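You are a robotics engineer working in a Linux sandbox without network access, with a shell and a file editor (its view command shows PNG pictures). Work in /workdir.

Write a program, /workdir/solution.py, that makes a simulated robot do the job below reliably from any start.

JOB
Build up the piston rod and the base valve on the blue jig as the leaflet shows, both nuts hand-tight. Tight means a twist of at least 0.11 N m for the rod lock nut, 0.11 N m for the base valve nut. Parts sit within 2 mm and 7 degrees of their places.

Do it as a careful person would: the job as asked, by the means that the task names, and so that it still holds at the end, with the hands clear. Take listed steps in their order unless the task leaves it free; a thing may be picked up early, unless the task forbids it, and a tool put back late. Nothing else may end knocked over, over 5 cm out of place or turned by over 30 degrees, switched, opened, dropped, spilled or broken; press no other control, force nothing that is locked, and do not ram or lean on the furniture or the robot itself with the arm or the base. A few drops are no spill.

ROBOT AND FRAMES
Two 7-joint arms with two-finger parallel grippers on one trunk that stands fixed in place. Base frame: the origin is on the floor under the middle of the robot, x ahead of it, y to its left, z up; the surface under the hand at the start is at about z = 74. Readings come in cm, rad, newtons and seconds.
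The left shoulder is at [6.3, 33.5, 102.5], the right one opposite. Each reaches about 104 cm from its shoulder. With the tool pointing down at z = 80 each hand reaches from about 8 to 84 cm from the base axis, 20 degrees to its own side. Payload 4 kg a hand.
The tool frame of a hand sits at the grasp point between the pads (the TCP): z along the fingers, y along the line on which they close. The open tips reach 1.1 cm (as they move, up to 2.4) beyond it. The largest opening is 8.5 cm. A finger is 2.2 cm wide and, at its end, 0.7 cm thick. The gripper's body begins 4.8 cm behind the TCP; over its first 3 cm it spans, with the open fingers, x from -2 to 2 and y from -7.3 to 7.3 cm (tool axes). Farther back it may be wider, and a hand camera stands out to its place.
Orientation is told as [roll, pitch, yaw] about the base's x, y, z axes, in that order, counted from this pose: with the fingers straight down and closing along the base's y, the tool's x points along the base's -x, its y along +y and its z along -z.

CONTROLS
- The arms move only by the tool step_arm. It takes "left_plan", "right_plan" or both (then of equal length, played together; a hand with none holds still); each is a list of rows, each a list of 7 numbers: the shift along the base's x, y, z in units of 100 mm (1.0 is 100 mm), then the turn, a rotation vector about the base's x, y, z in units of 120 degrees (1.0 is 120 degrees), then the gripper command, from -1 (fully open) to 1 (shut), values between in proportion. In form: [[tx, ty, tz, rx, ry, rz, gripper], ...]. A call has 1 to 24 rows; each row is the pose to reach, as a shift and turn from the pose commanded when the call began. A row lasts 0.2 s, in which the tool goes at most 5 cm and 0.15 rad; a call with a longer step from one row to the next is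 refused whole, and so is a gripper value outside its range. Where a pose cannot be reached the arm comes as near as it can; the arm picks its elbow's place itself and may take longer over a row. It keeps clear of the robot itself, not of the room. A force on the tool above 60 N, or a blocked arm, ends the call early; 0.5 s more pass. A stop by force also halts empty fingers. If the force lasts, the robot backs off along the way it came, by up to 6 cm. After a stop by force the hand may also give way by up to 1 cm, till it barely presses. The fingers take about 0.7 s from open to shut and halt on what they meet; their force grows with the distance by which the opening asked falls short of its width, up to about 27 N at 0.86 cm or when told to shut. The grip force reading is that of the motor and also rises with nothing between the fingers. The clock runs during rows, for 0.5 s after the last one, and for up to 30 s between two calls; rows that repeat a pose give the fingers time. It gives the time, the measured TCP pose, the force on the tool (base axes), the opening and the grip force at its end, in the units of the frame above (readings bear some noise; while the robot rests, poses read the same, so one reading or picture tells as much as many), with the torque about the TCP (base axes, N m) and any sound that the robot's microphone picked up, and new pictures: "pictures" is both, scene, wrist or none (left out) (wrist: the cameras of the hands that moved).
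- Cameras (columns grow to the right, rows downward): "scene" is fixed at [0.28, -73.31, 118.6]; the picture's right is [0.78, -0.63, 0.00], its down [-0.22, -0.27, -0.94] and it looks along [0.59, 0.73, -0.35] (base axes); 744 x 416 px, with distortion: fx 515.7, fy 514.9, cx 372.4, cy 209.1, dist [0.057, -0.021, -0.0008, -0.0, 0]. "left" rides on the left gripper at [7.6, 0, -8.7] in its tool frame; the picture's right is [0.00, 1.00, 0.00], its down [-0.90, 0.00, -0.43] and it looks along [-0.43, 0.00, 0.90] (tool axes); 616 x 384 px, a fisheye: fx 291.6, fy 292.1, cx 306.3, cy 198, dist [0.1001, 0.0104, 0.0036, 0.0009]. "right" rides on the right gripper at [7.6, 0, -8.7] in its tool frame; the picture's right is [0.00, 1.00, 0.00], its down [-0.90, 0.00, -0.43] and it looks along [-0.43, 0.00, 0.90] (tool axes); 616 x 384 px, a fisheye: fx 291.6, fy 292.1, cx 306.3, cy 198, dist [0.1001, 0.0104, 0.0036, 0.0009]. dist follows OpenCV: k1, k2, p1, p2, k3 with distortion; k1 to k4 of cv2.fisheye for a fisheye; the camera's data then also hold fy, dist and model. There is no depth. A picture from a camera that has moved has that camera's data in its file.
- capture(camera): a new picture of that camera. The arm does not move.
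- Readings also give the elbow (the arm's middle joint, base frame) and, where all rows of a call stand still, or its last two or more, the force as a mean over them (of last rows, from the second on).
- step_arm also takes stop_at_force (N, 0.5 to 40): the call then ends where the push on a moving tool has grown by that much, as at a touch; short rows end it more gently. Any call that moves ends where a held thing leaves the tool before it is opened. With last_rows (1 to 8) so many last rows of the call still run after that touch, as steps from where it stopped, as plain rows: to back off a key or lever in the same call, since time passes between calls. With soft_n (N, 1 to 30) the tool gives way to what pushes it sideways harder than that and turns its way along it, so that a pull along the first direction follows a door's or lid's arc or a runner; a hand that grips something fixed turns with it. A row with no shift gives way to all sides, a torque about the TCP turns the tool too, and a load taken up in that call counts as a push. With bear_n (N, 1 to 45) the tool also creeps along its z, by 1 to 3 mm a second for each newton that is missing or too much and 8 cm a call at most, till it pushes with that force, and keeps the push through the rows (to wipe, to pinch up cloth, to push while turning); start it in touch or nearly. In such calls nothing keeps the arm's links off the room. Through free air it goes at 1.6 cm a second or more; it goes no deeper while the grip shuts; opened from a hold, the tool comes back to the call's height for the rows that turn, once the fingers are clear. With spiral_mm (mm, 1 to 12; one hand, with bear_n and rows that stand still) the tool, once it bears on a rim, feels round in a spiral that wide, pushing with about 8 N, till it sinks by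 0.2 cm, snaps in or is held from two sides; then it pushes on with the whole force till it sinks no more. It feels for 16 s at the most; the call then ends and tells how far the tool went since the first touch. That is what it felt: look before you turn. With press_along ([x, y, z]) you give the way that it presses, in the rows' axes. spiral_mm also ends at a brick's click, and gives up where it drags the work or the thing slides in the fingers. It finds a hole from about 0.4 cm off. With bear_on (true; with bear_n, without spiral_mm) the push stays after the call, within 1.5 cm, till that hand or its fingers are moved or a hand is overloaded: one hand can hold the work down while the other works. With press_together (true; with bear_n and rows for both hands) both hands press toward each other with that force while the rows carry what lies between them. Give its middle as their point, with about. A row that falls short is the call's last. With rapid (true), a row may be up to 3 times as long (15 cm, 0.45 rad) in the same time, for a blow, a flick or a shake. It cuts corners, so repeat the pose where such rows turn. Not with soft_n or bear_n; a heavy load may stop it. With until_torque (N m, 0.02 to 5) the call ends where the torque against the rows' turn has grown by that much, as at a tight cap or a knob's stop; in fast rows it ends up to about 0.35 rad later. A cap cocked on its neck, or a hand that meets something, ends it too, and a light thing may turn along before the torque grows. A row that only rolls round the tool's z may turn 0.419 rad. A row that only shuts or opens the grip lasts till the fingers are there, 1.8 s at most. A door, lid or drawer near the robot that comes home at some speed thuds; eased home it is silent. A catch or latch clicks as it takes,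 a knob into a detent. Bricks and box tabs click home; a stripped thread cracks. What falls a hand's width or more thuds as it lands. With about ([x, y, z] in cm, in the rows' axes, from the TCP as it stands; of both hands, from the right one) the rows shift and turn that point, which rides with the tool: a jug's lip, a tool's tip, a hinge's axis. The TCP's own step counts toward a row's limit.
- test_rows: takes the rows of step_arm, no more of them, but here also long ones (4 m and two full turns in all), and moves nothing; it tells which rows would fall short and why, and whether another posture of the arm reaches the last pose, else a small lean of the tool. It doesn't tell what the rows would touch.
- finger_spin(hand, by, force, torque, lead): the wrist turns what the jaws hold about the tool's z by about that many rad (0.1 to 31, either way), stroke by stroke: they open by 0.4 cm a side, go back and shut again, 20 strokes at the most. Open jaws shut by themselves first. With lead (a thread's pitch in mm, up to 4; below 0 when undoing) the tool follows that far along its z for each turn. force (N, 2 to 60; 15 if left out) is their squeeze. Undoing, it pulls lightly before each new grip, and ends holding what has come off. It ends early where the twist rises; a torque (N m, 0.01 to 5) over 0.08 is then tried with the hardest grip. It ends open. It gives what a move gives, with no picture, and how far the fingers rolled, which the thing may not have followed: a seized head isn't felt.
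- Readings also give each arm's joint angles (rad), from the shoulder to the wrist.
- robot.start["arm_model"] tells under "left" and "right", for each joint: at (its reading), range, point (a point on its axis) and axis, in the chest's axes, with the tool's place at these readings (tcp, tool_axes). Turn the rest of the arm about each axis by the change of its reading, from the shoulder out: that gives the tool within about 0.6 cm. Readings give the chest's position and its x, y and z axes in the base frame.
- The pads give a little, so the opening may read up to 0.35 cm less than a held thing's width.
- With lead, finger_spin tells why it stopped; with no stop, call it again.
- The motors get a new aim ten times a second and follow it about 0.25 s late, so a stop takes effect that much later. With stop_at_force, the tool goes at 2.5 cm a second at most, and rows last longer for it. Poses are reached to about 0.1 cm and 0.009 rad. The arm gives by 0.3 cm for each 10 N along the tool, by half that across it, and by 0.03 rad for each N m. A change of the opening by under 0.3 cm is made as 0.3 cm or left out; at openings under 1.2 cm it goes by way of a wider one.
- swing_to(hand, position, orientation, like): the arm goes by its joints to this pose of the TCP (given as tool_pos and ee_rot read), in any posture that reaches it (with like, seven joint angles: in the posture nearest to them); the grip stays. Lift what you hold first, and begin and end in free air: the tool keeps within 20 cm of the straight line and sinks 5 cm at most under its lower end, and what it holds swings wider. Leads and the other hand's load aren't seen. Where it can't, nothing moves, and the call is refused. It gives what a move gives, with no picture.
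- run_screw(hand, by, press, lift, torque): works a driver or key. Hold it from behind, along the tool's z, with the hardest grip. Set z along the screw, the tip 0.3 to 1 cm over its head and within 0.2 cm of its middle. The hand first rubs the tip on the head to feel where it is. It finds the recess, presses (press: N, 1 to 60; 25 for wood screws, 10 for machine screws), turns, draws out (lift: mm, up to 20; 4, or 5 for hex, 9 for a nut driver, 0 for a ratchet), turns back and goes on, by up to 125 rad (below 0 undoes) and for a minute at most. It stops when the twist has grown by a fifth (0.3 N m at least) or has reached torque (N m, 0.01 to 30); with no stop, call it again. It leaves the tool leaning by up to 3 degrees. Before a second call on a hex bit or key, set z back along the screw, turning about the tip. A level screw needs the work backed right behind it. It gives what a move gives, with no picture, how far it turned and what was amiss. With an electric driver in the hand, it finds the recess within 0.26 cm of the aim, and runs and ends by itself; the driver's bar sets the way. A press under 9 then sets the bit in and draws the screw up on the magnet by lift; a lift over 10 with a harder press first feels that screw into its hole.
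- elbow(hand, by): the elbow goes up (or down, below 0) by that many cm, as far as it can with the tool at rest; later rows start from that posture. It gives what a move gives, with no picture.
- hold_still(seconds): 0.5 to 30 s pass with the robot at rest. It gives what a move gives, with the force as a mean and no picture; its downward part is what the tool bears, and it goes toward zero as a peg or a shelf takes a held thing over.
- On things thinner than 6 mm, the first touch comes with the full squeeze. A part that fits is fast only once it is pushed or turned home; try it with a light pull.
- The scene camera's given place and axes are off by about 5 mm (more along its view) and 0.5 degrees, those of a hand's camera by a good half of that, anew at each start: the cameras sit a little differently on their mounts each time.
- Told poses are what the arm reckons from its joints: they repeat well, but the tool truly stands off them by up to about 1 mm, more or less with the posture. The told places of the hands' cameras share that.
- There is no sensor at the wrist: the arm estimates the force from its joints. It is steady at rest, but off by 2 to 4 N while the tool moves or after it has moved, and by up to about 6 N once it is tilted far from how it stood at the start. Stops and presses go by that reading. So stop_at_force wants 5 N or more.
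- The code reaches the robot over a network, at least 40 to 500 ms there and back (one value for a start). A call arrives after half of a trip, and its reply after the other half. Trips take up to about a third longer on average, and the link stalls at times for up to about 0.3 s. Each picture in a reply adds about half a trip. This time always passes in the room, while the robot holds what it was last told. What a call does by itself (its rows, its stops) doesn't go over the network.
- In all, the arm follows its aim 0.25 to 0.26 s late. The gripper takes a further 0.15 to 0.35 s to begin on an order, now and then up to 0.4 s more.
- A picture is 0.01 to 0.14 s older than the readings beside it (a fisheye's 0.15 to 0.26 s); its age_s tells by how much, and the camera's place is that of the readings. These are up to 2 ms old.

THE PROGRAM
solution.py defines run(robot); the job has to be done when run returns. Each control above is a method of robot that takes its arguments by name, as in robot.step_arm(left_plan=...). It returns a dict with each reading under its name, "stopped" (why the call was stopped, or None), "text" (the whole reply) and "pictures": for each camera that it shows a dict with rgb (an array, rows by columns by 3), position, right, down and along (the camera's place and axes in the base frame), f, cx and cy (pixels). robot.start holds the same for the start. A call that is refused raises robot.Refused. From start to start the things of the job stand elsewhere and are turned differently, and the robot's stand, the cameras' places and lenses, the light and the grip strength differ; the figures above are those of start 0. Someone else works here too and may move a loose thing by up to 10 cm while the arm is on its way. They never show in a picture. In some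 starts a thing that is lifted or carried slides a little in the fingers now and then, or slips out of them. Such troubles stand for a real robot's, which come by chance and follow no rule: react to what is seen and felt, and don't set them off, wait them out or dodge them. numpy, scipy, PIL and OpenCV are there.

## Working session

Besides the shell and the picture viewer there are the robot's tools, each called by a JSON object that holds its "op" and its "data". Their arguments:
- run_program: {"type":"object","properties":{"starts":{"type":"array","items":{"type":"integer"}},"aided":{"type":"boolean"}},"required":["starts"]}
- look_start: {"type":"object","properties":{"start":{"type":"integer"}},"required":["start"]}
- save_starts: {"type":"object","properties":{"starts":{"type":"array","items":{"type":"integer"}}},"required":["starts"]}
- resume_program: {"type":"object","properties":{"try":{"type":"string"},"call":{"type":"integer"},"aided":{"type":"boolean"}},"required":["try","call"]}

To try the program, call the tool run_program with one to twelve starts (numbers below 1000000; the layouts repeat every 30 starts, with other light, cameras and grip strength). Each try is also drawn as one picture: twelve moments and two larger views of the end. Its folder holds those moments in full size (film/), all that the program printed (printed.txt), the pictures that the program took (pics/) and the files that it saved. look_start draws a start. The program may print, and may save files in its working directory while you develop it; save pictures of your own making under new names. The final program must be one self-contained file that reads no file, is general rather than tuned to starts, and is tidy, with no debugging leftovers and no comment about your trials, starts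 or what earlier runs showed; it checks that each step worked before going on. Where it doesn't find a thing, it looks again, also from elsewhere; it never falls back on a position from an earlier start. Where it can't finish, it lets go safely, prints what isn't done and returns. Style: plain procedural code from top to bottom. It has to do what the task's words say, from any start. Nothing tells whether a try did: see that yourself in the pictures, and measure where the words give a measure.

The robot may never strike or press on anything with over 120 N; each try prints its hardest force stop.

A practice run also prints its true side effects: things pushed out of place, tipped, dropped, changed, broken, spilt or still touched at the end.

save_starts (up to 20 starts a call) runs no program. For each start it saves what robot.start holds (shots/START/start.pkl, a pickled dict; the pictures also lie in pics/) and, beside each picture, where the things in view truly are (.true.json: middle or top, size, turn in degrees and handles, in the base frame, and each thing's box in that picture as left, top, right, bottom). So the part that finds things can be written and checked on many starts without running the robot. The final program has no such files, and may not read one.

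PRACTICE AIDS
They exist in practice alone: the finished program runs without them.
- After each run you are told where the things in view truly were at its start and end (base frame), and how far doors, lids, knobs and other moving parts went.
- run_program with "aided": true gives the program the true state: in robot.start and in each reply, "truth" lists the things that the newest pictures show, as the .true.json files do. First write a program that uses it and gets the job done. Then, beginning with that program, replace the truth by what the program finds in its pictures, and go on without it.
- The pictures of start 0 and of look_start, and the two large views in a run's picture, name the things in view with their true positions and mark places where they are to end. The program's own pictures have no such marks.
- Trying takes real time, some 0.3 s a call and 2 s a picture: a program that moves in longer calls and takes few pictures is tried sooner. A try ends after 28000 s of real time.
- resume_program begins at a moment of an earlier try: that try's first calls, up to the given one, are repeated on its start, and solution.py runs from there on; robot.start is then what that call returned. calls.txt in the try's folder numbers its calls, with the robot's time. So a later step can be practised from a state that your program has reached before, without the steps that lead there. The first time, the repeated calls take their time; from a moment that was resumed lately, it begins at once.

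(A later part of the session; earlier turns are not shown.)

```bash
cd /workdir; sed -n 520,1040p solution.py
```

```text
        weight = np.clip(2 * (plate - blue) / (plate - head + 1e-3) - 0.5, 0, 1) * (away < 0.68)
        if not clear.all() or plate - head < 0.35 or not weight.any():
            return None
        centre = np.tensordot(weight, grid) / weight.sum()
    alone = np.percentile(blue[np.abs(away - 0.7) < 0.05], 5) > 0.6 * plate + 0.4 * head
    return project(view, centre) if alone and 0.35 < weight.sum() * 0.04 ** 2 < 1.0 else None


def screws_of(jig):
    return np.array([[*on_plate(jig, along, across), SCREW_TOP] for along in (-8.8, 8.8) for across in (-3.3, 3.3)])


def fit_mounts(views):
    """The hand cameras' mounts and the jig's place that best explain where the views show its screws, or None."""
    def unpack(values):
        return dict(zip(SIDE, values[:12].reshape(2, 6))), (values[12:14], values[14])

    def misses(values):
        mounts, jig = unpack(values)
        pixels = [project(mounted(view, mounts), screws_of(jig)[k]) - pixel for view, k, pixel in sightings]
        return np.r_[np.ravel(pixels), values[:12] * np.repeat([1, 50, 1, 50], 3)]

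    values = np.r_[np.zeros(12), now.jig[0], now.jig[1]]
    for _ in range(3):
        mounts, jig = unpack(values)
        sightings = [(view, k, screw_pixel(mounted(view, mounts), screw))
                     for view in views for k, screw in enumerate(screws_of(jig))]
        sightings = [sighting for sighting in sightings if sighting[2] is not None]
        if len(sightings) < 4:
            return None
        result = optimize.least_squares(misses, values, x_scale="jac", loss="soft_l1", f_scale=0.5)
        values = result.x
    fewest = min(sum(view["hand"] == hand for view, _, _ in sightings) for hand in SIDE)
    return unpack(values) if fewest >= 8 and np.median(np.abs(result.fun)) < 0.6 else None


def corner_heading(view, centre, radius):
    """Where a corner of the hexagon round this centre points."""
    tone = rings(view, centre, [radius - 0.06, radius, radius + 0.06, radius + 0.4])[0] * [1, 1, 0.4]
    inside = np.linalg.norm(tone[:3] - np.median(tone[3], axis=0), axis=-1).mean(axis=0)
    return np.degrees(np.angle(inside @ np.exp(6j * np.radians(np.arange(0, 360, 7.5))))) / 6


def part_centre(view, name, xy, foot, reach):
    part = PARTS[name]
    radii = POSTS["bolt"][2] if name == "valve bolt" else (0.35, part.size / 2 + 0.15)
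    return round_centre(view, [*xy, foot + part.height], *radii, reach)[:2]


def offset_of(view, name, xy, foot, reach):
    """How far an upright part stands from this place; a slanting view tells that only sideways."""
    offset, ray = part_centre(view, name, xy, foot, reach) - xy, xy - view["place"][:2]
    return offset - ray * (offset @ ray) / (ray @ ray) * (np.linalg.norm(ray) > 4.5)


def face_share(view, name, xy, foot, glare=0.0):
    """How much of the way round this place the picture shows the top of this part, whitened by up to so much glare."""
    part = PARTS[name]
    tone = rings(view, [*xy, foot + (0.7 if name == "valve bolt" else part.height)], [part.ring])[0, 0]
    red, blue, light = np.subtract(part.face, GREY)
    logs = np.log(np.exp([light + red, light + blue, light]) + np.linspace(0, glare, 15)[:, None])
    faces = np.c_[logs[:, :2] - logs[:, 2:], logs[:, 2]] + GREY
    return (np.linalg.norm((tone[:, None] - faces) * [1, 1, 0.4], axis=-1).min(axis=1) < 0.25).mean()


# ---------------------------------------------------------------- telling how a part lies

def sections(name):
    part = PARTS[name]
    return ONE_WAY.get(name, (part.height, part.size, part.size))


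def circle(width, height, toward, lean):
    """Points round a part's axis, which leans from upright toward a heading."""
    side, ahead, (cos, sin) = np.r_[heading(toward + 90), 0], np.r_[heading(toward), 0], heading(lean)
    up = np.array([0, 0, 1])
    across, axis = cos * ahead - sin * up, sin * ahead + cos * up
    return heading(np.arange(0, 360, 15)).T * width / 2 @ [across, side] + height * axis


def bulk_height(name):
    """About how high over its foot a part's centre of mass lies."""
    base = sections(name)[0]
    return base / 2 + (PARTS[name].height - base) / 3


def leaning(toward, lean):
    """The same lie, told with a lean between 0 and 180."""
    return wrap(toward + 180 * (wrap(lean) < 0)), abs(wrap(lean))


def rims(name, toward, lean):
    """Four circles that outline a part, counted from the middle of its widest section."""
    part, (base, neck, top) = PARTS[name], sections(name)
    outline = (part.size, 0), (part.size, base), (neck, base), (top, part.height)
    return np.array([circle(width, height - base / 2, toward, lean) for width, height in outline])


def resting(outline, xy):
    """Where the middle of the widest section is when a part with this outline rests at this place."""
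    return np.array([*xy, (ground(outline + [*xy, 0]) - outline[..., 2]).max()])


def standing_out(view, grid, name, columns):
    """Maps of what stands out from the ground and may be this part, of where edges run, and of what is in sight."""
    (tone, clear), blue = sample(view, grid, columns), PARTS[name].spot[1] < 0.1
    odd = tone @ np.float32([-0.3, 0.7, 0] if blue else [1, -0.3, 0]) - 0.2 * np.minimum(tone[..., 2], 0)
    edge = beyond(grid, now.jig, JIG_SIZE) if blue else beyond(grid, now.board, BOARD_SIZE)
    plate = (edge < -0.3) & (odd > 0.2) & clear
    if plate.sum() > 300:
        unlike = np.linalg.norm((tone - np.median(tone[plate], axis=0)) * [1, 1, 0.4], axis=-1)
        odd = np.where(edge < 0.6, np.minimum(odd, unlike), odd)
    odd = (np.clip(odd / 0.12 - 0.7, 0, 1) * clear).astype(np.float32)
    odd = cv2.morphologyEx(odd, cv2.MORPH_OPEN, np.ones((3, 3)))
    solid = ndimage.binary_fill_holes(ndimage.binary_closing(odd > 0.5, iterations=2))
    slope = np.linalg.norm(np.array(np.gradient(tone * [1, 1, 0.6], axis=(0, 1))), axis=(0, 3))
    mask = np.maximum(odd, ndimage.binary_erosion(solid)).astype(np.float32)
    return mask, np.tanh(slope / 0.08), clear.astype(np.uint8)


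def silhouette(view, grid, points):
    """The cells of the grid that the view shows covered by a part with these rims."""
    ray = points - view["place"]
    flat = view["place"] + ray * (grid[0, 0, 2] - view["place"][2]) / ray[..., 2:]
    cells = ((flat - grid[0, 0])[..., 1::-1] / (grid[1, 0, 0] - grid[0, 0, 0]) * 16).astype(np.int32)
    shape = np.zeros(grid.shape[:2], np.uint8)
    for first in range(0, len(cells), 2):
        cv2.fillConvexPoly(shape, cv2.convexHull(cells[first:first + 2].reshape(-1, 2)), 1, shift=4)
    return shape


def outline_match(shape, mask, edges, clear):
    """How well a view shows the shape filled, bare around and edged between; and how much of it is in sight."""
    band = cv2.getStructuringElement(cv2.MORPH_ELLIPSE, (7, 7))
    areas = shape, shape - cv2.erode(shape, band), cv2.dilate(shape, band) - shape
    inside, inner, outer = (cv2.mean(mask, area & clear)[0] for area in areas)
    edge = cv2.mean(edges, (shape - cv2.erode(shape, band[2:5, 2:5])) & clear)[0]
    return (0.3 * inside + 0.7 * inner - outer + edge) / 2, cv2.mean(clear, areas[2])[0]


def shows_mark(views, name, xy):
    """Whether a part that lies flat shows the ring of its top."""
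    (ring, plain, channel, contrast), foot = MARKS[name], float(ground(xy))
    centres = [[*part_centre(view, name, xy, foot, 0.36), foot + PARTS[name].height] for view in views]
    samples = [rings(view, centre, (ring, plain))[0, ..., channel] for view, centre in zip(views, centres)]
    tone = np.mean(samples, axis=(0, 2))
    return (tone[0] - tone[1]) / contrast > 0.45


def fit_outline(views, name, guess, columns, least):
    """Where the part lies near this place, which way and by how much it leans; None if it matches too badly."""
    def lie_of(values):
        toward, lean = values[2:] * 40
        return values[:2] - circle(0, bulk_height(name) - sections(name)[0] / 2, toward, lean)[0, :2], toward, lean

    def shapes(values, count=4):
        xy, toward, lean = lie_of(values)
        outline = rims(name, toward, lean)
        outline += resting(outline, xy)
        return [silhouette(view, grid, outline[:count]) for view in views]

    def mismatch(values):
        matches, shown = np.transpose([outline_match(shape, *mask) for shape, mask in zip(shapes(values), masks)])
        return -matches @ shown / max(shown.sum(), 0.5 * len(views))

    def improved(values, step, tries):
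        options = dict(initial_simplex=values + np.vstack([np.zeros(4), step * np.eye(4)]), maxfev=tries)
        return optimize.minimize(mismatch, values, method="Nelder-Mead", options=options)

    grid = level_grid(guess, (6, 6), 0.07, float(ground(guess)) + 0.5)
    masks = [standing_out(view, grid, name, columns) for view in views]
    away = np.linalg.norm(grid[..., :2] - guess, axis=-1)
    filled = cv2.GaussianBlur(np.mean(masks, axis=0)[0], (0, 0), PARTS[name].size / 0.25) * np.exp(-(away / 5) ** 2)
    start = grid.reshape(-1, 3)[filled.argmax(), :2]
    lies = [(0, 0), (0, 180), *product(range(0, 360, 90), [45]), *product(range(0, 360, 45), [100])]
    rough = sorted((improved(np.r_[start, np.divide(lie, 40)], 0.4, 70) for lie in lies), key=lambda found: found.fun)
    best = min((improved(found.x, 0.2, 160) for found in rough[:4]), key=lambda found: found.fun)
    if -best.fun < least:
        return None
    inside = [sample(view, grid)[0][shape & mask[2] > 0] for view, shape, mask in zip(views, shapes(best.x, 2), masks)]
    off_colour = np.linalg.norm((np.median(np.vstack(inside), axis=0) - PARTS[name].spot[1:4]) * [1, 1, 0.5])
    may_show_band = name == "banded piston" and -best.fun > 0.62
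    if off_colour > (0.5 if may_show_band else 0.36):
        return None
    xy, toward, lean = lie_of(best.x)
    return xy, *leaning(toward, lean)

# ---------------------------------------------------------------- choosing poses

def finger_reach(width):
    return np.sqrt(5.749 ** 2 - (width / 2 - 0.57) ** 2) - 3.3


def grip_point(width, tilt):
    """Where a part's axis passes between the pads, level with their lowest corners, in the tool's frame."""
    ahead = 1.1 * max(1 - tilt / 38, 0) * heading(tilt)
    return np.array([ahead[0] - 1.1, 0.0, finger_reach(width) + ahead[1]])


def pose_for(xy, z, azimuth, tilt, width):
    """The pose that puts the grip point at this place."""
    return pose_with(grip_point(width, tilt), np.array([*xy, z]), azimuth, tilt)


def hand_spheres(width):
    """Spheres (x, y, z, radius in the tool's frame) that cover the fingers, gripper, camera and wrist."""
    tip, half = finger_reach(width), width / 2
    chains = [((0, 0, -9.5, 4.2), (0, 0, -31, 5.2), 8), ((-3.6, 0, -8.8, 2.2), (-3.6, 0, -10.2, 2.2), 2),
              ((4, 0, -12, 1.3), (8.3, 0, -10, 2.1), 4), ((6.8, -3.2, -15.3, 2.2), (6.8, 3.2, -15.3, 2.2), 4)]
    for side in (-1, 1):
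        knuckle, joint = (0, side * (half + 1.1), tip - 4, 1.4), (0, side * 5.6, -6.3, 1.8)
        chains += [((x, side * (half + 0.35), tip - 0.3, 0.45), knuckle, 7) for x in (-0.8, 0, 0.8)]
        chains += [(knuckle, joint, 6), (joint, (0, 0, -7, 2.5), 4)]
    return np.vstack([np.linspace(*chain) for chain in chains])


def block(xy, top, radius=0.0, half=(0.0, 0.0), angle=0.0):
    """A thing that stands on the bench, as an upright box with rounded corners."""
    return [*xy, *half, *heading(angle), radius, top]


def gaps(spheres, blocks):
    """The gap between each sphere (x, y, z, radius) and each block."""
    spheres, blocks = np.array(spheres)[:, None], np.array(blocks)
    dx, dy = spheres[..., 0] - blocks[:, 0], spheres[..., 1] - blocks[:, 1]
    along = np.abs(dx * blocks[:, 4] + dy * blocks[:, 5]) - blocks[:, 2]
    across = np.abs(dy * blocks[:, 4] - dx * blocks[:, 5]) - blocks[:, 3]
    aside = np.maximum(np.hypot(np.maximum(along, 0), np.maximum(across, 0)) - blocks[:, 6], 0)
    return np.hypot(aside, np.maximum(spheres[..., 2] - blocks[:, 7], 0)) - spheres[..., 3]


def clearance(hand, poses, width, blocks, load=0.0):
    """The least gap between the blocks and the hand, the forearm or a load of this radius, at any of these poses."""
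    local, spheres = np.vstack([hand_spheres(width), [-0.5, 0, finger_reach(width) - 0.5, load]]), []
    for pose in poses:
        axes = tool_axes(*pose[3:])
        spheres.append(np.c_[pose[:3] + local[:, :3] @ axes.T, local[:, 3]])
        spheres.append(np.linspace([*(pose[:3] - 31 * axes[:, 2]), 5.5], [*arm_posture(hand, pose)[2], 5.5], 7))
    return gaps(np.vstack(spheres), blocks).min()


def strain(hand, pose):
    """How awkward a pose is for the arm; infinite where it is out of reach."""
    joints, span, _ = arm_posture(hand, pose)
    if not 28 < span < 72.6 or abs(joints[5]) > 1.92 or abs(joints[6]) > 2.8 or abs(joints[0]) > 2:
        return np.inf
    return 0.3 * joints[6] ** 2 + 0.3 * joints[5] ** 2 + 0.02 * (max(span - 62, 0) ** 2 + max(38 - span, 0) ** 2)


def reaches(hand, pose):
    return np.isfinite(strain(hand, pose))


def blocks_for(hand, but=None):
    """All that this hand has to keep clear of, but for the post or thing that it is going to and what that lies on."""
    (foot, low, high), goal = now.leaflet, getattr(but, "xy", np.zeros(2))
    levels = np.linspace(0.3, np.sqrt(LEAFLET_HEIGHT), 12) ** 2
    middle, half = (low + high) / 2, (high - low) / 2
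    blocks = [block((foot + LEAFLET_LEAN * under + 10, middle), TABLE + top, 0, (10.3, half + 0.3))
              for under, top in zip(levels, levels[1:])]
    blocks += [block(plate[0], top, 0, np.divide(size, 2), plate[1]) for plate, size, top in
               ((now.jig, JIG_SIZE, JIG_TOP), (now.board, BOARD_SIZE, BOARD_TOP)) if ground(goal) != top]
    blocks += [block(peg, PEG_TOP, 0.55) for peg in pegs() if np.linalg.norm(peg - goal) > 0.7]
    blocks += [block(screw[:2], SCREW_TOP + 0.2, 0.5) for screw in screws_of(now.jig)]
    blocks.append(block(post_place("rod"), CLAMP_TOP, 0, (2.4, 2.4), now.jig[1]))
    blocks.append(block(rest_pose(other_hand(hand))[:2], 150, 9))
    stacked = [("rod", POSTS["rod"][1], 0.6), ("nest", POSTS["nest"][1], 1.6)]
    stacked += [(post, TABLE + seat + PARTS[name].height, PARTS[name].size / 2)
                for name, post, seat in now.done + now.todo[:1]]
    blocks += [block(post_place(post), top, radius) for post, top, radius in stacked
               if but not in list(POSTS) or POSTS[post][0] != POSTS[but][0]]
    for thing in now.things:
        size, height = PARTS[thing.name][:2]
        if thing.lean != 0:
            size, height = size + height, max(size, height)
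        if thing is not but:
            blocks.append(block(thing.xy, thing.foot + height, size / 2))
    return blocks


def way_cost(hand, way, widths, blocks, least=CLEAR):
    """What speaks against a way whose stretches are gone with these openings; infinite where it is barred."""
    cost = max(strain(hand, pose) for pose in way[1:])
    if not np.isfinite(cost + strain(hand, way[0])):
        return np.inf
    gap = min(clearance(hand, np.linspace(start, end, 4 + int(np.hypot(*(end - start)[:2]) / 2.5)), width, blocks)
              for start, end, width in zip(way, way[1:], widths))
    return cost + 2 * max(2.2 - gap, 0) ** 2 if gap > least else np.inf


def above(xy, pose):
    """The pose that has the camera straight over this place, as high and turned as in the given pose."""
    return camera_over(*xy, pose[2] + (tool_axes(*pose[3:]) @ CAMERA_PLACE)[2], *pose[3:])


def lift_for(thing):
    """How far above a thing's foot the pads' corners can take it."""
    return max(PARTS[thing.name].lift, float(ground(thing.xy)) - thing.foot)


def way_to_bench(hand, thing, point, azimuth, tilt, plumb_view=False):
    """Entry, viewing pose, hover and grip that bring this point of the tool to a thing that stands upright."""
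    grip = pose_with(point, np.array([*thing.xy, thing.foot + lift_for(thing)]), azimuth, tilt)
    hover = pose_with(point, np.array([*thing.xy, HOVER]), azimuth, tilt)
    viewing = above(thing.xy, hover) if plumb_view else hover
    return [entry_over(hand, viewing), viewing, hover, grip]


def way_between(hand, start, goal, width, load):
    """A free way for a load that keeps low over the bench, with one corner at which it changes height; or None."""
    (low, high), blocks = sorted((start, goal), key=lambda pose: pose[2]), blocks_for(hand)
    corners = [low[:2]] + [high[:2] + away * heading(angle) for away in (6, 11, 17, 24) for angle in range(0, 360, 30)]
    corners.sort(key=lambda xy: 0.4 * np.linalg.norm(xy - low[:2]) + np.linalg.norm(xy - high[:2]))
    needed = np.clip(clearance(hand, [start, goal], width, blocks, load) - 0.1, 0.1, 1.2)
    for xy in corners:
        way = [np.r_[xy, start[2], high[3:]], np.r_[xy, goal[2], high[3:]], goal]
        poses = line_through([start, *way], 2, 5)
        if all(reaches(hand, pose) for pose in poses) and clearance(hand, poses, width, blocks, load) > needed:
            return way
    return None


def release_height(step):
    """How low the pads' corners go before the part is let go."""
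    part, top, seat = PARTS[step[0]], POSTS[step[1]][1], TABLE + step[2]
    return seat + part.lift if step[1] == "nest" else max(seat + max(part.lift, 0) + 0.25, top - 12)


def way_to_post(hand, step, xy, azimuth, tilt):
    """Entry, a pose short of the post, a pose over it, and the pose where the part is let go."""
    part = PARTS[step[0]]
    over = pose_for(xy, POSTS[step[1]][1] + max(part.lift, 0) + 0.8, azimuth, tilt, part.width)
    short = shifted(over, *-6 * heading(azimuth), 0.5)
    return [entry_over(hand, short), short, over, pose_for(xy, release_height(step), azimuth, tilt, part.width)]


def stroke_for(tilt):
    """How far a nut is turned with one grip; a leaning hand soon swings out of reach."""
    return 60 if tilt else 120


def post_cost(hand, step, azimuth, tilt, blocks):
    xy, width = post_place(step[1]), PARTS[step[0]].width
    turns = range(0, stroke_for(tilt) + 1, 15) if step[0].endswith("nut") else ()
    stroke = [pose_for(xy, release_height(step), azimuth - turn, tilt, width) for turn in turns]
    way = way_to_post(hand, step, xy, azimuth, tilt) + stroke[1:]
    return way_cost(hand, way, [width + 1.2] * len(way), blocks)


def hands_for(step, tilt):
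    """The hands that can do a step with this tilt."""
    return [hand for hand in SIDE if any(np.isfinite(post_cost(hand, step, azimuth, tilt, blocks_for(hand, step[1])))
                                         for azimuth in range(-90, 91, 10))]


def tilts_for(step):
    """Nuts are turned with the hand as upright as the reach allows; a long way down the rod needs a leaning hand."""
    name, post, seat = step
    if name == "cone spring":
        return 0, 4, 7
    if not name.endswith("nut"):
        return (38, 33, 44, 50) if post == "rod" and TABLE + seat < SHOULDER else (38, 30, 46, 22)
    return [next((tilt for tilt in (0, 6, 9) if hands_for(step, tilt)), 12)]


def spares_for(thing):
    """By how much the jaws may be wider than the thing as they go down; the cone spring is wedged between them."""
    return (0,) if thing.name == "cone spring" and thing.lean == 0 else (0.9, 0.5)


def is_barred(thing, hand, azimuth, tilt):
    """Whether a grip like this one has failed before."""
    return any(hand == other and abs(wrap(azimuth - pose[3])) < 25 and abs(tilt - pose[4]) < 10
               for other, pose in thing.barred)


def choose(things, tilts, step=None, least=CLEAR):
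    """The best thing, hand, tilt and azimuths with which to take one of the things and to do the step, or None."""
    best, plan, azimuths, width = np.inf, None, np.arange(0, 360, 10), PARTS[things[0].name].width
    for tilt, hand in product(tilts, SIDE):
        blocks, asides = blocks_for(hand, step and step[1]), (0, -0.55, 0.55) if step is None and tilt == 0 else (0,)
        put_azimuths = wrap(now.jig[1] + 90 + azimuths)
        puts = np.array([post_cost(hand, step, azimuth, tilt, blocks) if step else 0 for azimuth in put_azimuths])
        for thing, azimuth, spare, aside in product(things, azimuths, spares_for(things[0]), asides):
            hexagon = step is not None and thing.corner is not None
            if hexagon and step[1] != "nest" and azimuth % 60:
                continue
            fitting = np.where((azimuths - azimuth) % 60 == 0, puts, np.inf) if hexagon and step[1] == "nest" else puts
            cost = fitting.min() + 0.15 * abs(tilt - tilts[0]) + 0.3 * (hand != now.hand)
            cost += 4 * (spare < 0.9) + 8 * abs(aside)
            azimuth, point = wrap(azimuth + (thing.corner or 0)), grip_point(width, tilt) + [aside, 0, 0]
            if cost < best and not is_barred(thing, hand, azimuth, tilt):
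                way = way_to_bench(hand, thing, point, azimuth, tilt, step is not None)
                cost += way_cost(hand, way, (width + 3, width + spare, width + spare), blocks_for(hand, thing), least)
                if cost < best:
                    best, plan = cost, SimpleNamespace(
                        thing=thing, hand=hand, way=way, take=azimuth, put=put_azimuths[fitting.argmin()],
                        tilt=tilt, width=width, spare=spare, point=point, lift=lift_for(thing),
                        rest=max(lift_for(thing), 0.06), lie=(0, 0))
    return plan


def choose_views(xy):
    """The hand and the poses from which this place is best seen from above and from all sides."""
    best, choice = np.inf, (None, [])
    for z, back, hand, azimuth in product((92, 100, 112), (0, 0.45), SIDE, range(-120, 121, 30)):
        blocks, shifts = blocks_for(hand), (z - TABLE) * np.array([heading(azimuth), heading(azimuth + 90)])
        if 0.8 * z + 8 * back >= best:
            continue
        poses = [camera_over(*xy + np.dot((ahead - back, aside), shifts), z, azimuth, min(tilt + 50 * back, 56))
                 for ahead, aside, tilt in ((0, 0, 15), (-0.75, 0, 52), (0, 0.7, 12), (0, -0.7, 12), (0.5, 0, -12))]
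        entry = entry_over(hand, poses[0])
        costs = np.array([way_cost(hand, [entry, poses[0], pose], (WIDE, WIDE), blocks) for pose in poses])
        cost = np.minimum(costs, 8).sum() + 0.8 * z + 8 * back
        if cost < best and np.isfinite(costs[0]):
            best, choice = cost, (hand, [pose for pose, cost in zip(poses, costs) if np.isfinite(cost)])
    return choice


def turns_for(thing):
    """Ways to turn a fallen thing, the cheapest first: cost, azimuth, width, how far up from the widest section it is
    taken, the tilts for taking it and for laying it down, its lean as it is let go, and how it then comes to lie."""
    part, (base, _, top) = PARTS[thing.name], sections(thing.name)
    period = 360 if thing.name in ONE_WAY else 180
    slack = 0.9 * np.degrees(np.arctan2(part.size / 2, bulk_height(thing.name))) - 8
    width, level = (top, 2.25) if thing.name == "valve bolt" else (part.size, 0)
    grips = [(thing.toward, thing.lean), (thing.toward + 180, -thing.lean)]
    if thing.lean % 180 == 0:
        grips = [(azimuth, lean) for azimuth in range(0, 360, 30) for lean in {thing.lean, -thing.lean}]
    turns, delay = set(), 6 * thing.moves
    for (azimuth, lean), first, most in product(grips, range(-52, 69, 8), (40, 52, 60, 68)):
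        goals = [(0, 0, slack), (0, np.copysign(period, lean), slack), (24 + delay, lean, 1)]
        if abs(lean) > 125:
            goals.append((12 + delay, np.copysign(ON_SIDE.get(thing.name, 93), lean), 10))
        for cost, goal, allowed in goals:
            last = np.clip(first + lean - goal, 8 - most, 8 + most)
            left = lean - last + first
            if abs(left - goal) < allowed:
                cost += 4 * (abs(left - goal) / allowed) ** 2
                turns.add((cost, azimuth, width, level, first, last, left, (0, goal % period)))
        if abs(abs(lean) - 90) < 30:
            halfway = (part.height - base) / 2
            turns.add((26 + delay, azimuth + 90, part.height, halfway, first, first, abs(lean), (-90, lean)))
    return sorted(turns)


def headroom(point, width, tilt):
    """How high a point between the pads has to be for the pads' corners and the hand to stay above the ground."""
    body, (cos, sin) = hand_spheres(width)[:18], heading(tilt)
    corner = (finger_reach(width) - point[2]) * cos + point[0] * sin + 1.1 * abs(sin)
    return max(corner, (body[:, 3] + 0.5 + (body[:, 2] - point[2]) * cos - (body[:, 0] - point[0]) * sin).max())


def choose_turn(thing, best=np.inf, least=CLEAR):
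    """The best way to take a thing however it lies, and to lay it down upright or else nearer to that; or None."""
    (size, height), plan, blocks = PARTS[thing.name][:2], None, {hand: blocks_for(hand, thing) for hand in SIDE}
    middle = resting(rims(thing.name, thing.toward, thing.lean), thing.xy)
    axis = circle(0, 1, thing.toward, thing.lean)[0]
    for (effort, azimuth, width, level, first, last, lean, lie), hand in product(turns_for(thing), SIDE):
        place = middle + level * axis
        if effort >= best or is_barred(thing, hand, azimuth, first):
            continue
        if not reaches(hand, pose_for(place[:2], place[2], azimuth, first, width)):
            continue
        depth = level * heading(lean)[0] - rims(thing.name, 0, lean)[..., 2].min()
        for back, aside, spare in product((1, 0.5, 0.2), (0, -0.45, 0.45, -0.85, 0.85), (1.1, 0.6)):
            point = np.array([aside, 0, finger_reach(width) - back])
            rest = max(headroom(point, width, last), depth) + 0.1
            cost = effort + (2 + 4 * height / size) * (rest - depth) + abs(aside) + 0.2 / back + 3 * (spare < 1)
            if cost < best and headroom(point, width, first) < place[2] - ground(place) - 0.1:
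                grip = pose_with(point, place, wrap(azimuth), first)
                way = [entry_over(hand, grip), shifted(grip, dz=5), grip]
                cost += way_cost(hand, way, [width + spare] * 2, blocks[hand], least)
                if cost < best:
                    best, plan = cost, SimpleNamespace(thing=thing, hand=hand, way=way, tilt=last, width=width,
                                                       spare=spare, point=point, lift=None, rest=rest, lie=lie)
    return plan


def choose_drag(thing):
    """The hand and the way by which shut fingertips, set on top of a thing, draw it toward free room; or None."""
    outline = rims(thing.name, thing.toward, thing.lean).reshape(-1, 3)
    outline += resting(outline, thing.xy)
    top, pulls = outline[outline[:, 2] > outline[:, 2].max() - 0.2].mean(axis=0), 3.5 * heading(np.arange(0, 360, 15)).T
    best, choice = np.inf, None
    for hand in SIDE:
        blocks = blocks_for(hand, thing)
        room = sum(gaps([[*thing.xy + share * pull, TABLE, 0] for pull in pulls], blocks).min(axis=1)
                   for share in (0.3, 0.6, 1))
        pull = pulls[np.argmax(room - 0.3 * np.linalg.norm(thing.xy + pulls - WORK_AREA[0], axis=1))]
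        for azimuth, tilt in product(range(-180, 180, 15), (0, 38)):
            touch = pose_for(top[:2], top[2], azimuth, tilt, 0)
            way = [entry_over(hand, touch), shifted(touch, dz=4), touch, shifted(touch, *pull)]
            cost = 0.1 * tilt + way_cost(hand, way, (0, 0, 0), blocks, TIGHT)
            if cost < best and not is_barred(thing, hand, azimuth, tilt):
                best, choice = cost, (hand, way)
    return choice


def choose_place(plan, shunned):
    """Where to lay the held part so that the work can go on: the thing as it will lie and the way there, or None."""
    hand, here, step = plan.hand, pose_of(plan.hand), now.todo[0]
    blocks, places = blocks_for(hand), level_grid(*WORK_AREA, 4, TABLE).reshape(-1, 3)
    room = gaps(np.c_[places, 0 * places[:, 0]], blocks + shunned).min(axis=1)
    spans = {side: np.linalg.norm(places[:, :2] - [6, 33 * SIDE[side]], axis=1) for side in SIDE}
    stretch = {side: np.maximum(np.abs(spans[side] - 52) - 10, 0) for side in SIDE}
    fitters = hands_for(step, tilts_for(step)[0]) or [hand]
    costs = 0.12 * np.linalg.norm(places[:, :2] - here[:2], axis=1) - 2 * np.minimum(room, 9) + 99 * (room < 2.5)
    costs += stretch[hand] + np.min([stretch[side] for side in fitters], axis=0)
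    fallback, turns = None, np.arange(-160, 181, 20)
    for place in places[np.argsort(costs)[:40]]:
        downs = [pose_with(plan.point, place + [0, 0, plan.rest], wrap(here[3] + turn), plan.tilt) for turn in turns]
        ways = [[entry_over(hand, down), shifted(down, dz=5), down] for down in downs]
        efforts = np.abs(turns) / 30 + [way_cost(hand, way, [plan.width + 1.2] * 2, blocks) for way in ways]
        for index in np.argsort(efforts)[:min(np.isfinite(efforts).sum(), 6 if plan.lie[1] else 1)]:
            thing = new_thing(plan.thing.name, place[:2], TABLE, 0)
            thing.toward, thing.lean = leaning(downs[index][3] + plan.lie[0], plan.lie[1])
            limit = 24 if thing.lean > 135 else 12
            if choose([thing], tilts_for(step), step) if thing.lean == 0 else choose_turn(thing, limit):
                return thing, ways[index]
            fallback = fallback or (thing, ways[index])
```

```bash
cd /workdir; sed -n 1040,1546p solution.py
```

```text
            fallback = fallback or (thing, ways[index])
    return fallback


# ---------------------------------------------------------------- taking stock

def survey(shift=0):
    """Pictures of the whole bench from above, from the same places as at first unless a shift is given."""
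    shift, views, now.surveyed_for = now.vantage + shift, [], now.todo[0]
    for hand, side in SIDE.items():
        poses = [camera_over(x + shift, side * (y + shift), 117, 0, tilt) for x, y, tilt in
                 ((34, 38, 15), (55, 38, 18), (76, 38, 32), (76, 12, 32), (55, 12, 18), (34, 12, 15))]
        travel(hand, poses[0])
        for pose in poses:
            move(hand, pose, width=WIDE)
            views.append(look(hand))
    return views


def bench_map(views):
    grid = level_grid((62, 0), (42, 70), CELL, TABLE + 0.6)
    return (*fused(views, grid, post_columns() if now.jig else ()), grid)


def calibrate():
    """Finds the hand cameras' mounts and the jig's exact place from views of the jig; tells whether that worked."""
    views, middle = [], now.jig[0]
    for extra in (0, 4, 8):
        for hand in ("right", "left"):
            ahead = np.degrees(np.arctan2(middle[1] - 33 * SIDE[hand], middle[0] - 6))
            poses = [camera_over(*middle - (back + extra) * heading(ahead + turn), z, ahead + turn, tilt + 2 * extra)
                     for back, z, turn, tilt in JIG_VIEWS]
            travel(hand, entry_over(hand, poses[0]))
            views += [look(hand) for pose in poses if reaches(hand, pose) and move(hand, pose, width=WIDE)]
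        found = fit_mounts(views)
        if found is not None:
            now.mounts, now.jig = found
            return True
    return False


def new_thing(name, xy, foot, lean):
    """A loose part; its lean is 0 when it stands upright, and None while that is not known."""
    return SimpleNamespace(name=name, xy=xy, foot=foot, lean=lean, toward=0.0, corner=None, barred=[],
                           inspected=False, moves=0)


def forget(thing):
    now.things = [other for other in now.things if other is not thing]


def rule_out(thing):
    now.not_there.append((thing.name, thing.xy))
    forget(thing)


def times_missed(name, xy):
    return sum(name == other and np.linalg.norm(xy - place) < 1.5 for other, place in now.not_there)


def named(name):
    return [thing for thing in now.things if thing.name == name]


def known_as(name, xy, foot):
    """The thing of this name that was at this place before, or None."""
    return next((thing for thing in named(name) if np.linalg.norm(thing.xy - xy) < 0.9
                 and (thing.foot == PEG_SEAT) == (foot == PEG_SEAT)), None)


def unlikeness(name, xy, foot, looks):
    """What speaks against a spot being this part; a fallen one may look different, a searched place comes last."""
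    cost, misses = np.nansum(((looks - PARTS[name].spot) / [0.13, 0.07, 0.07, 0.17, 0.1]) ** 2), times_missed(name, xy)
    if foot == PEG_SEAT:
        return cost + 99 * (PARTS[name].lift > 0) + 12 * misses - 8 * (known_as(name, xy, foot) is not None)
    patch = np.isnan(looks[0])
    cost = min(cost + 6 * (PARTS[name].lift < 0) + 12 * patch, 18 + 4 * patch + np.log1p(cost))
    return min(cost + 12 * misses, 27 + 2 * misses + cost / 50) - 8 * (known_as(name, xy, foot) is not None)


def take_stock(views):
    """Finds the leaflet and the disc board, and tells apart the parts that are still to be fitted."""
    views = [mounted(view, now.mounts) for view in views]
    tone, seen, grid = bench_map(views)
    bench, first = bare_bench(tone, seen), now.first_map is None
    now.leaflet = now.leaflet or find_leaflet(bench, grid)
    now.board = find_plate(bare_board(tone, seen), grid, BOARD_SIZE) or now.board
    if now.board is None or now.leaflet is None:
        return False
    now.first_map = tone if first else now.first_map
    spots = [(xy, TABLE, looks) for xy, looks in small_things(tone, seen, bench, grid)]
    spots += [(xy, float(ground(xy)), np.r_[np.nan, rim, np.nan]) for xy, rim in new_patches(tone, seen, bench, grid)
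              if all(np.linalg.norm(xy - other) > looks[0] + 0.5 for other, _, looks in spots)]
    spots += [(peg, PEG_SEAT, np.r_[np.nan, peg_tones(views, peg), np.nan]) for peg in pegs()
              if all(np.linalg.norm(peg - xy) > 1.5 for xy in now.bare_pegs)]
    names = [step[0] for step in now.todo]
    costs = np.array([[unlikeness(name, *spot) for name in names] for spot in spots]).reshape(-1, len(names))
    pairs = zip(*optimize.linear_sum_assignment(np.minimum(costs, 30)))
    found = [(names[j], *spots[i][:2]) for i, j in pairs if costs[i, j] < 30]
    now.things = [known_as(name, xy, foot) or new_thing(name, xy, foot, 0 if first or foot == PEG_SEAT else None)
                  for name, xy, foot in found]
    return True


def get_bearings():
    for now.vantage in (0, -4, 3):
        views, now.jig = survey(), None
        tone, _, grid = bench_map(views)
        now.jig = find_jig(tone, grid)
        if now.jig is not None and calibrate() and take_stock(views):
            return True
    return False


def sight(hand, step, azimuth, tilt):
    """Where the top of the step's post is for this hand, as seen from straight above in its working posture."""
    _, top, radii = POSTS[step[1]]
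    key = hand, step[1], round(azimuth / 10), tilt
    if key not in now.sighted:
        xy = post_place(step[1])
        pose = pose_for(xy, top + 2.3, azimuth, tilt, 2)
        arrived = travel(hand, entry_over(hand, above(xy, pose)))
        for _ in range(4):
            if not (arrived and move(hand, above(xy, pose), width=5, hold=2)):
                return xy
            xy, before = round_centre(look(hand), [*xy, top], *radii, 0.12)[:2], xy
            if np.linalg.norm(xy - before) < 0.035:
                break
        now.sighted[key] = xy
    return now.sighted[key]


def inspect(thing):
    """Looks at a thing from close by and from several sides to tell how it lies; forgets it if it is not there."""
    (hand, poses), name, views = choose_views(thing.xy), thing.name, []
    if poses and len(thing.barred) < 4 and travel(hand, entry_over(hand, poses[0])):
        views = [look(hand) for pose in poses if move(hand, poses[0], width=WIDE) and move(hand, pose, hold=1)]
        move(hand, poses[0])
        move(hand, entry_over(hand, poses[0]))
    columns = [(other.xy, PARTS[other.name].size / 2 + 0.1, other.foot + PARTS[other.name].height)
               for other in now.things if other.lean == 0 and np.linalg.norm(other.xy - thing.xy) > 1]
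    least = 0.42 if times_missed(name, thing.xy) or ground(thing.xy) == BOARD_TOP else 0.54
    lie = fit_outline(views, name, thing.xy, columns + post_columns(), least) if views else None
    if lie is None:
        rule_out(thing)
        return
    xy, toward, lean = lie
    shift = np.linalg.norm(xy - thing.xy)
    if thing.foot == PEG_SEAT and shift < 1.3:
        thing.lean, thing.inspected = 0, True
        return
    if lean > (135 if name in MARKS else 180 if name in ONE_WAY else 90):
        toward, lean = toward + 180, 180 - lean
    if lean < 15 or lean > 165:
        lean = 0 if lean < 15 and (name not in MARKS or shows_mark(views, name, xy)) else 180
    if shift > 1.5:
        thing.barred = []
    thing.xy, thing.foot, thing.corner, thing.inspected = xy, float(ground(xy)), None, True
    thing.toward, thing.lean = toward, lean if shift < 4 else None


# ---------------------------------------------------------------- taking a part

def place_in_hand(plan, view):
    """Where the held part's axis and foot belong."""
    place = view["tcp"] + view["tool"] @ plan.point
    return place[:2], place[2] - plan.lift


def holds(plan):
    """Whether the part is between the fingers; the lightly held cone spring is told by its purple colour."""
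    if plan.thing.name == "cone spring" and plan.thing.lean == 0:
        view = look(plan.hand)
        xy, foot = place_in_hand(plan, view)
        return (rings(view, [*xy, foot + 0.6], (0.6, 0.7, 0.8, 0.9, 1.0))[..., :2] > 0.4).all(axis=-1).mean() > 0.4
    return max(plan.width - 0.75, 0.12) < opening(plan.hand) < plan.width + 0.45


def strangers_near(view, thing):
    grid = level_grid(thing.xy, (12, 12), CELL, TABLE + 0.6)
    tone, seen = sample(view, grid, post_columns())
    spots = small_things(tone, seen, bare_bench(tone, seen), grid)
    places = [xy for xy, _ in spots if np.linalg.norm(xy - thing.xy) < 7]
    return any(min(np.linalg.norm(xy - known.xy) for known in now.things) > 1.5 for xy in places)


def wedge(hand, grip):
    """Slides the pads down the cone spring's flanks till they bear lightly, as a squeeze would shoot it out."""
    free = opening(hand)
    for height in np.arange(0.35, -0.18, -0.05):
        lower(hand, shifted(grip, dz=height), 0.2, 12)
        if now.reply[hand + "_finger_force"] >= 1.2 or opening(hand) > free + 0.07:
            return


def grasp(plan, hover, grip):
    """Goes down over the thing, takes it between the fingers and lifts it; tells whether it came along."""
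    hand, thing, width = plan.hand, plan.thing, plan.width
    cone, thin = thing.name == "cone spring" and thing.lean == 0, plan.lift == 0
    if move(hand, hover, width=width + plan.spare, hold=4) and lower(hand, shifted(grip, dz=0.6), 0.4, 9):
        if cone:
            wedge(hand, grip)
        else:
            if thin:
                lower(hand, shifted(grip, dz=-0.4), 0.05, 5)
            elif not lower(hand, grip, 0.15, 9):
                move(hand, shifted(pose_of(hand), dz=0.1))
            jaws(hand, max(width - 1, 0))
            if not holds(plan):
                jaws(hand, width + plan.spare)
        move(hand, shifted(grip, dz=2), step=0.3)
    move(hand, hover, step=1.5)
    if holds(plan):
        forget(thing)
        now.bare_pegs += [thing.xy] * (thing.foot == PEG_SEAT)
        return True
    thing.lean = None
    thing.barred.append((hand, grip))
    return False


def aim_at(thing, plan):
    """Hover and grip for a thing. Leaning pads have little hold on a flat one, so each retry aims farther or nearer."""
    ahead = (0, 0.15, -0.15, 0.3)[len(thing.barred) % 4] if plan.tilt > 20 and PARTS[thing.name].height < 1.1 else 0
    way = way_to_bench(plan.hand, thing, plan.point, plan.take, plan.tilt)
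    return [shifted(pose, *ahead * heading(plan.take)) for pose in way[2:]]


def take(plan):
    """Makes sure of the planned thing from close by and lifts it; where it is not as planned, notes that instead."""
    thing, hand, (entry, viewing) = plan.thing, plan.hand, plan.way[:2]
    if not (travel(hand, entry) and move(hand, viewing, width=plan.width + 3, hold=1)):
        thing.barred.append((hand, viewing))
        return False
    view, crowded = look(hand), False
    xy = thing.xy + offset_of(view, thing.name, thing.xy, thing.foot, 0.84)
    shift, thing.xy = np.linalg.norm(xy - thing.xy), xy
    if not thing.inspected and face_share(view, thing.name, xy, thing.foot) < 0.7:
        thing.lean = None
    elif now.surveyed_for is not now.todo[0] and strangers_near(view, thing):
        crowded = True
    elif thing.name.endswith(("nut", "bolt")) and thing.corner is None:
        thing.corner = corner_heading(view, [*xy, thing.foot + 0.7], 0.92)
    elif shift < 0.6 and grasp(plan, *aim_at(thing, plan)):
        return True
    move(hand, viewing, entry)
    if crowded:
        take_stock(survey())
    return False


def carry(plan, goal):
    """Takes the held part to a pose, low over the bench where such a way is free; tells whether the hand got there."""
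    hand = plan.hand
    way = way_between(hand, pose_of(hand), goal, plan.width, PARTS[plan.thing.name].size / 2)
    if way is not None and move(hand, *way, step=3, hold=1):
        return True
    return holds(plan) and travel(hand, entry_over(hand, goal)) and move(hand, goal, step=3, hold=1)


def set_down(plan):
    """Lays the held part on a free place of the bench, or back where it was if there is none."""
    hand, back, shunned = plan.hand, (plan.thing, [plan.way[0], *plan.way[-2:]]), [block(plan.thing.xy, TABLE, 1)]
    for _ in range(3):
        thing, (entry, hover, down) = choose_place(plan, shunned) or back
        if carry(plan, hover) or not holds(plan):
            break
        shunned.append(block(thing.xy, TABLE, 8))
    if not holds(plan):
        take_stock(survey())
        return
    if lower(hand, shifted(down, dz=1), 0.4, 9):
        lower(hand, down, 0.1, 6)
    jaws(hand, plan.width + 1.2)
    move(hand, hover, entry, step=2)
    thing.lean, thing.moves = None if plan.lift is None else 0, plan.thing.moves + 1
    now.things.append(thing)
    now.surveyed_for = None


def drag_clear(thing):
    """Draws a thing that cannot be gripped where it lies a little way over the bench with the shut fingertips."""
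    choice = choose_drag(thing) if thing.foot != PEG_SEAT else None
    if choice is None:
        rule_out(thing)
        return
    hand, (entry, hover, touch, end) = choice
    if travel(hand, entry) and move(hand, hover, width=0, hold=4) and lower(hand, shifted(touch, dz=0.6), 0.4, 9):
        lower(hand, shifted(touch, dz=-0.5), 0.05, 5)
        pressed = pose_of(hand)
        follow(hand, line_through([pressed, at_height(end, pressed[2])], 0.25, 5), bear_n=7, press_along=[0, 0, -1])
    move(hand, at_height(pose_of(hand), hover[2]), entry, step=2)
    thing.lean = None
    thing.barred.append((hand, touch))


def last_resort(thing):
    """The gap allowed for a grip in a tight place; after a failure there, drawing the thing clear is tried instead."""
    return CLEAR if len(thing.barred) % 2 else TIGHT


def turn_over(thing):
    """Tries to lay a thing, however it lies, upright on a free place."""
    plan = choose_turn(thing) or choose_turn(thing, least=last_resort(thing))
    if plan is None:
        drag_clear(thing)
    elif not travel(plan.hand, plan.way[0]):
        thing.barred.append((plan.hand, plan.way[0]))
    elif grasp(plan, *plan.way[1:]):
        set_down(plan)


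def stand_up(name):
    """Sees to it that a part of this name is known to stand upright; tells whether that came about."""
    shifts = [0, 0, -4, 0, 3, 0, -4, 0, 3]
    for _ in range(32):
        things = named(name)
        if any(thing.lean == 0 for thing in things):
            return True
        if not things and not shifts:
            break
        if not things:
            take_stock(survey(shifts.pop(0)))
        elif things[0].lean is None:
            inspect(things[0])
        else:
            turn_over(things[0])
    return False


# ---------------------------------------------------------------- fitting a part

def offset_in_hand(plan):
    """How far the held part's middle lies from its place between the pads."""
    view, name = look(plan.hand), plan.thing.name
    return offset_of(view, name, *place_in_hand(plan, view), 0 if name == "valve bolt" else 0.6)


def held_at(plan, foot, shift=0.0, twist=0.0):
    """The pose that has the held part on its post's axis, with its foot at this height."""
    return pose_for(plan.post + shift, foot + plan.lift, plan.put + twist, plan.tilt, plan.width)


def ease_past(plan, ledge, lowest, hexagon):
    """Lowers the held part slowly past a ledge; where it catches, lifts it and tries a little to the side."""
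    end = max(ledge - 0.7, lowest)
    for count, (radius, angle) in enumerate(NUDGES):
        shift, twist = radius * heading(plan.put + angle), hexagon * (0, 5, -5)[count % 3]
        start = held_at(plan, ledge + 0.35, shift, twist)
        move(plan.hand, at_height(pose_of(plan.hand), start[2]), start)
        lower(plan.hand, held_at(plan, end, shift, twist), 0.08, 7)
        if pose_of(plan.hand)[2] < held_at(plan, end)[2] + 0.2:
            plan.post, plan.put = plan.post + shift, plan.put + twist
            return True
    return False


def thread_on(plan, step):
    """Slides the held part down its post, with care at the tip and the rod's shoulder; tells whether it got down."""
    lowest = release_height(step) - plan.lift
    for ledge in [POSTS[step[1]][1]] + [SHOULDER] * (step[1] == "rod" and lowest < SHOULDER):
        lower(plan.hand, held_at(plan, ledge + 0.35), 0.45, 10)
        if not ease_past(plan, ledge, lowest, step[1] == "nest"):
            return False
    for force in (10, 10, 16):
        lower(plan.hand, held_at(plan, lowest), 0.4, force)
        if pose_of(plan.hand)[2] < held_at(plan, lowest)[2] + 0.4:
            return True
    return False


def run_down(plan, start, way):
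    """Turns the nut stroke by stroke; it is tight when, at the end of its way, it forces the shut jaws apart."""
    hand, stroke, on_flats = plan.hand, stroke_for(plan.tilt), False
    for turned in range(stroke, 11 * 360, stroke):
        sunk = min(PITCH * turned / 360, way + 0.14)
        jaws(hand, 0)
        if opening(hand) < NUT_FLATS - 0.3:
            return False
        move(hand, shifted(start, dz=-sunk))
        for _ in range(3):
            on_flats = on_flats or opening(hand) < NUT_FLATS + 0.1
            pivot(hand, -stroke / 3, plan.point)
            if on_flats and opening(hand) > NUT_FLATS + 0.1 and sunk > way - 0.31:
                return True
        jaws(hand, NUT_FLATS + 1)
        pivot(hand, wrap(start[3] - pose_of(hand)[3]), plan.point)
    return False


def screw_on(plan, step):
    """Sets the nut on the thread, takes it up there again if it slips, and runs it down; tells whether it is tight."""
    hand, top = plan.hand, POSTS[step[1]][1]
    move(hand, held_at(plan, top + 0.4))
    touched = holds(plan) and not lower(hand, held_at(plan, top - 0.55), 0.05, 5)
    if not holds(plan):
        jaws(hand, NUT_FLATS + 1)
        lower(hand, held_at(plan, top), 0.1, 7)
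    elif not touched or pose_of(hand)[2] > held_at(plan, top + 0.3)[2]:
        return False
    return run_down(plan, at_height(held_at(plan, top), pose_of(hand)[2]), top - TABLE - step[2])


def shows_fitted(view, step, axis):
    """Whether the picture shows the step's part in its seat."""
    return face_share(view, step[0], axis, TABLE + step[2], glare=1.4) > 0.25


def is_gone(name):
    """Whether a new search of the bench shows fewer parts of this name than were still to be fitted."""
    take_stock(survey())
    for thing in named(name):
        if thing.lean is None:
            inspect(thing)
    return len(named(name)) < sum(step[0] == name for step in now.todo)


def put_on(plan, step):
    """Carries the held part to its post and fits it; tells whether it is in its place."""
    hand, name, axis = plan.hand, plan.thing.name, plan.post
    entry, short, over, _ = way_to_post(hand, step, axis, plan.put, plan.tilt)
    arrived = carry(plan, short)
    if not holds(plan):
        take_stock(survey())
        return False
    offset = offset_in_hand(plan)
    if not arrived or np.linalg.norm(offset) > 0.55:
        set_down(plan)
        return False
    plan.post = axis - offset
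    move(hand, at_height(held_at(plan, TABLE), over[2]), step=1.5, hold=1)
    done = screw_on(plan, step) if name.endswith("nut") else thread_on(plan, step)
    held = name.endswith("nut") and done or holds(plan)
    if held and not done:
        move(hand, over, step=0.5)
        move(hand, short)
        set_down(plan)
        return False
    jaws(hand, plan.width + 1.2)
    clear = shifted(over, dz=0.5) if plan.tilt < 15 else shifted(pose_of(hand), dz=0.3)
    move(hand, clear, shifted(clear, *-6 * heading(plan.put), 0.5), step=1.5)
    seen = shows_fitted(look(hand), step, axis)
    move(hand, short, entry)
    if held and seen:
        return True
    return is_gone(name) and (held or seen and not name.endswith("nut"))


def bolt_in_nest(plan, step):
    """Looks whether the bolt, which stands loosely in its nest, is still there."""
    hand, axis = plan.hand, post_place("bolt")
    entry, short = way_to_post(hand, step, axis, plan.put, plan.tilt)[:2]
    if travel(hand, entry):
        move(hand, short, width=plan.width, hold=1)
    return shows_fitted(look(hand), now.done[-1], axis)


def fit(step):
    """Does one step of the leaflet; a part that no hand can take as the step needs is first moved to where one can."""
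    tilts = (0, 7, 38) if step[0] == "cone spring" else (38, 30, 46, 22, 54, 14, 7, 0)
    for _ in range(20):
        if not stand_up(step[0]):
            return False
        things = [thing for thing in named(step[0]) if thing.lean == 0]
        direct = choose(things, tilts_for(step), step)
        plan = direct or choose(things, tilts) or choose(things, tilts, least=last_resort(things[0]))
        if plan is None:
            turn_over(things[0])
            continue
        if direct and step[0] == "valve body" and not bolt_in_nest(plan, step):
            if not fit_again():
                break
            continue
        now.hand, plan.post = plan.hand, direct and sight(plan.hand, step, plan.put, plan.tilt)
        if take(plan):
            if not direct:
                set_down(plan)
            elif put_on(plan, step):
                return True
    return False


def fit_again():
    """Does the last step once more; tells whether that worked."""
    now.todo.insert(0, now.done.pop())
    if not fit(now.todo[0]):
        return False
    now.done.append(now.todo.pop(0))
    return True


def run(robot):
    now.robot, now.hand, now.aim = robot, None, {}
    for hand in SIDE:
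        note(hand, robot.start)
    now.grip, now.mounts = {hand: -1.0 for hand in SIDE}, {hand: np.zeros(6) for hand in SIDE}
    now.todo, now.done, now.things, now.not_there, now.bare_pegs = list(STEPS), [], [], [], []
    now.jig, now.leaflet, now.board, now.first_map, now.sighted = None, None, None, None, {}
    if get_bearings():
        while now.todo and fit(now.todo[0]):
            now.done.append(now.todo.pop(0))
    for hand in SIDE:
        park(hand)
    if now.todo:
        print("Not fitted: " + ", ".join(step[0] for step in now.todo))
    else:
        print("All parts are fitted and both nuts are tight.")
```

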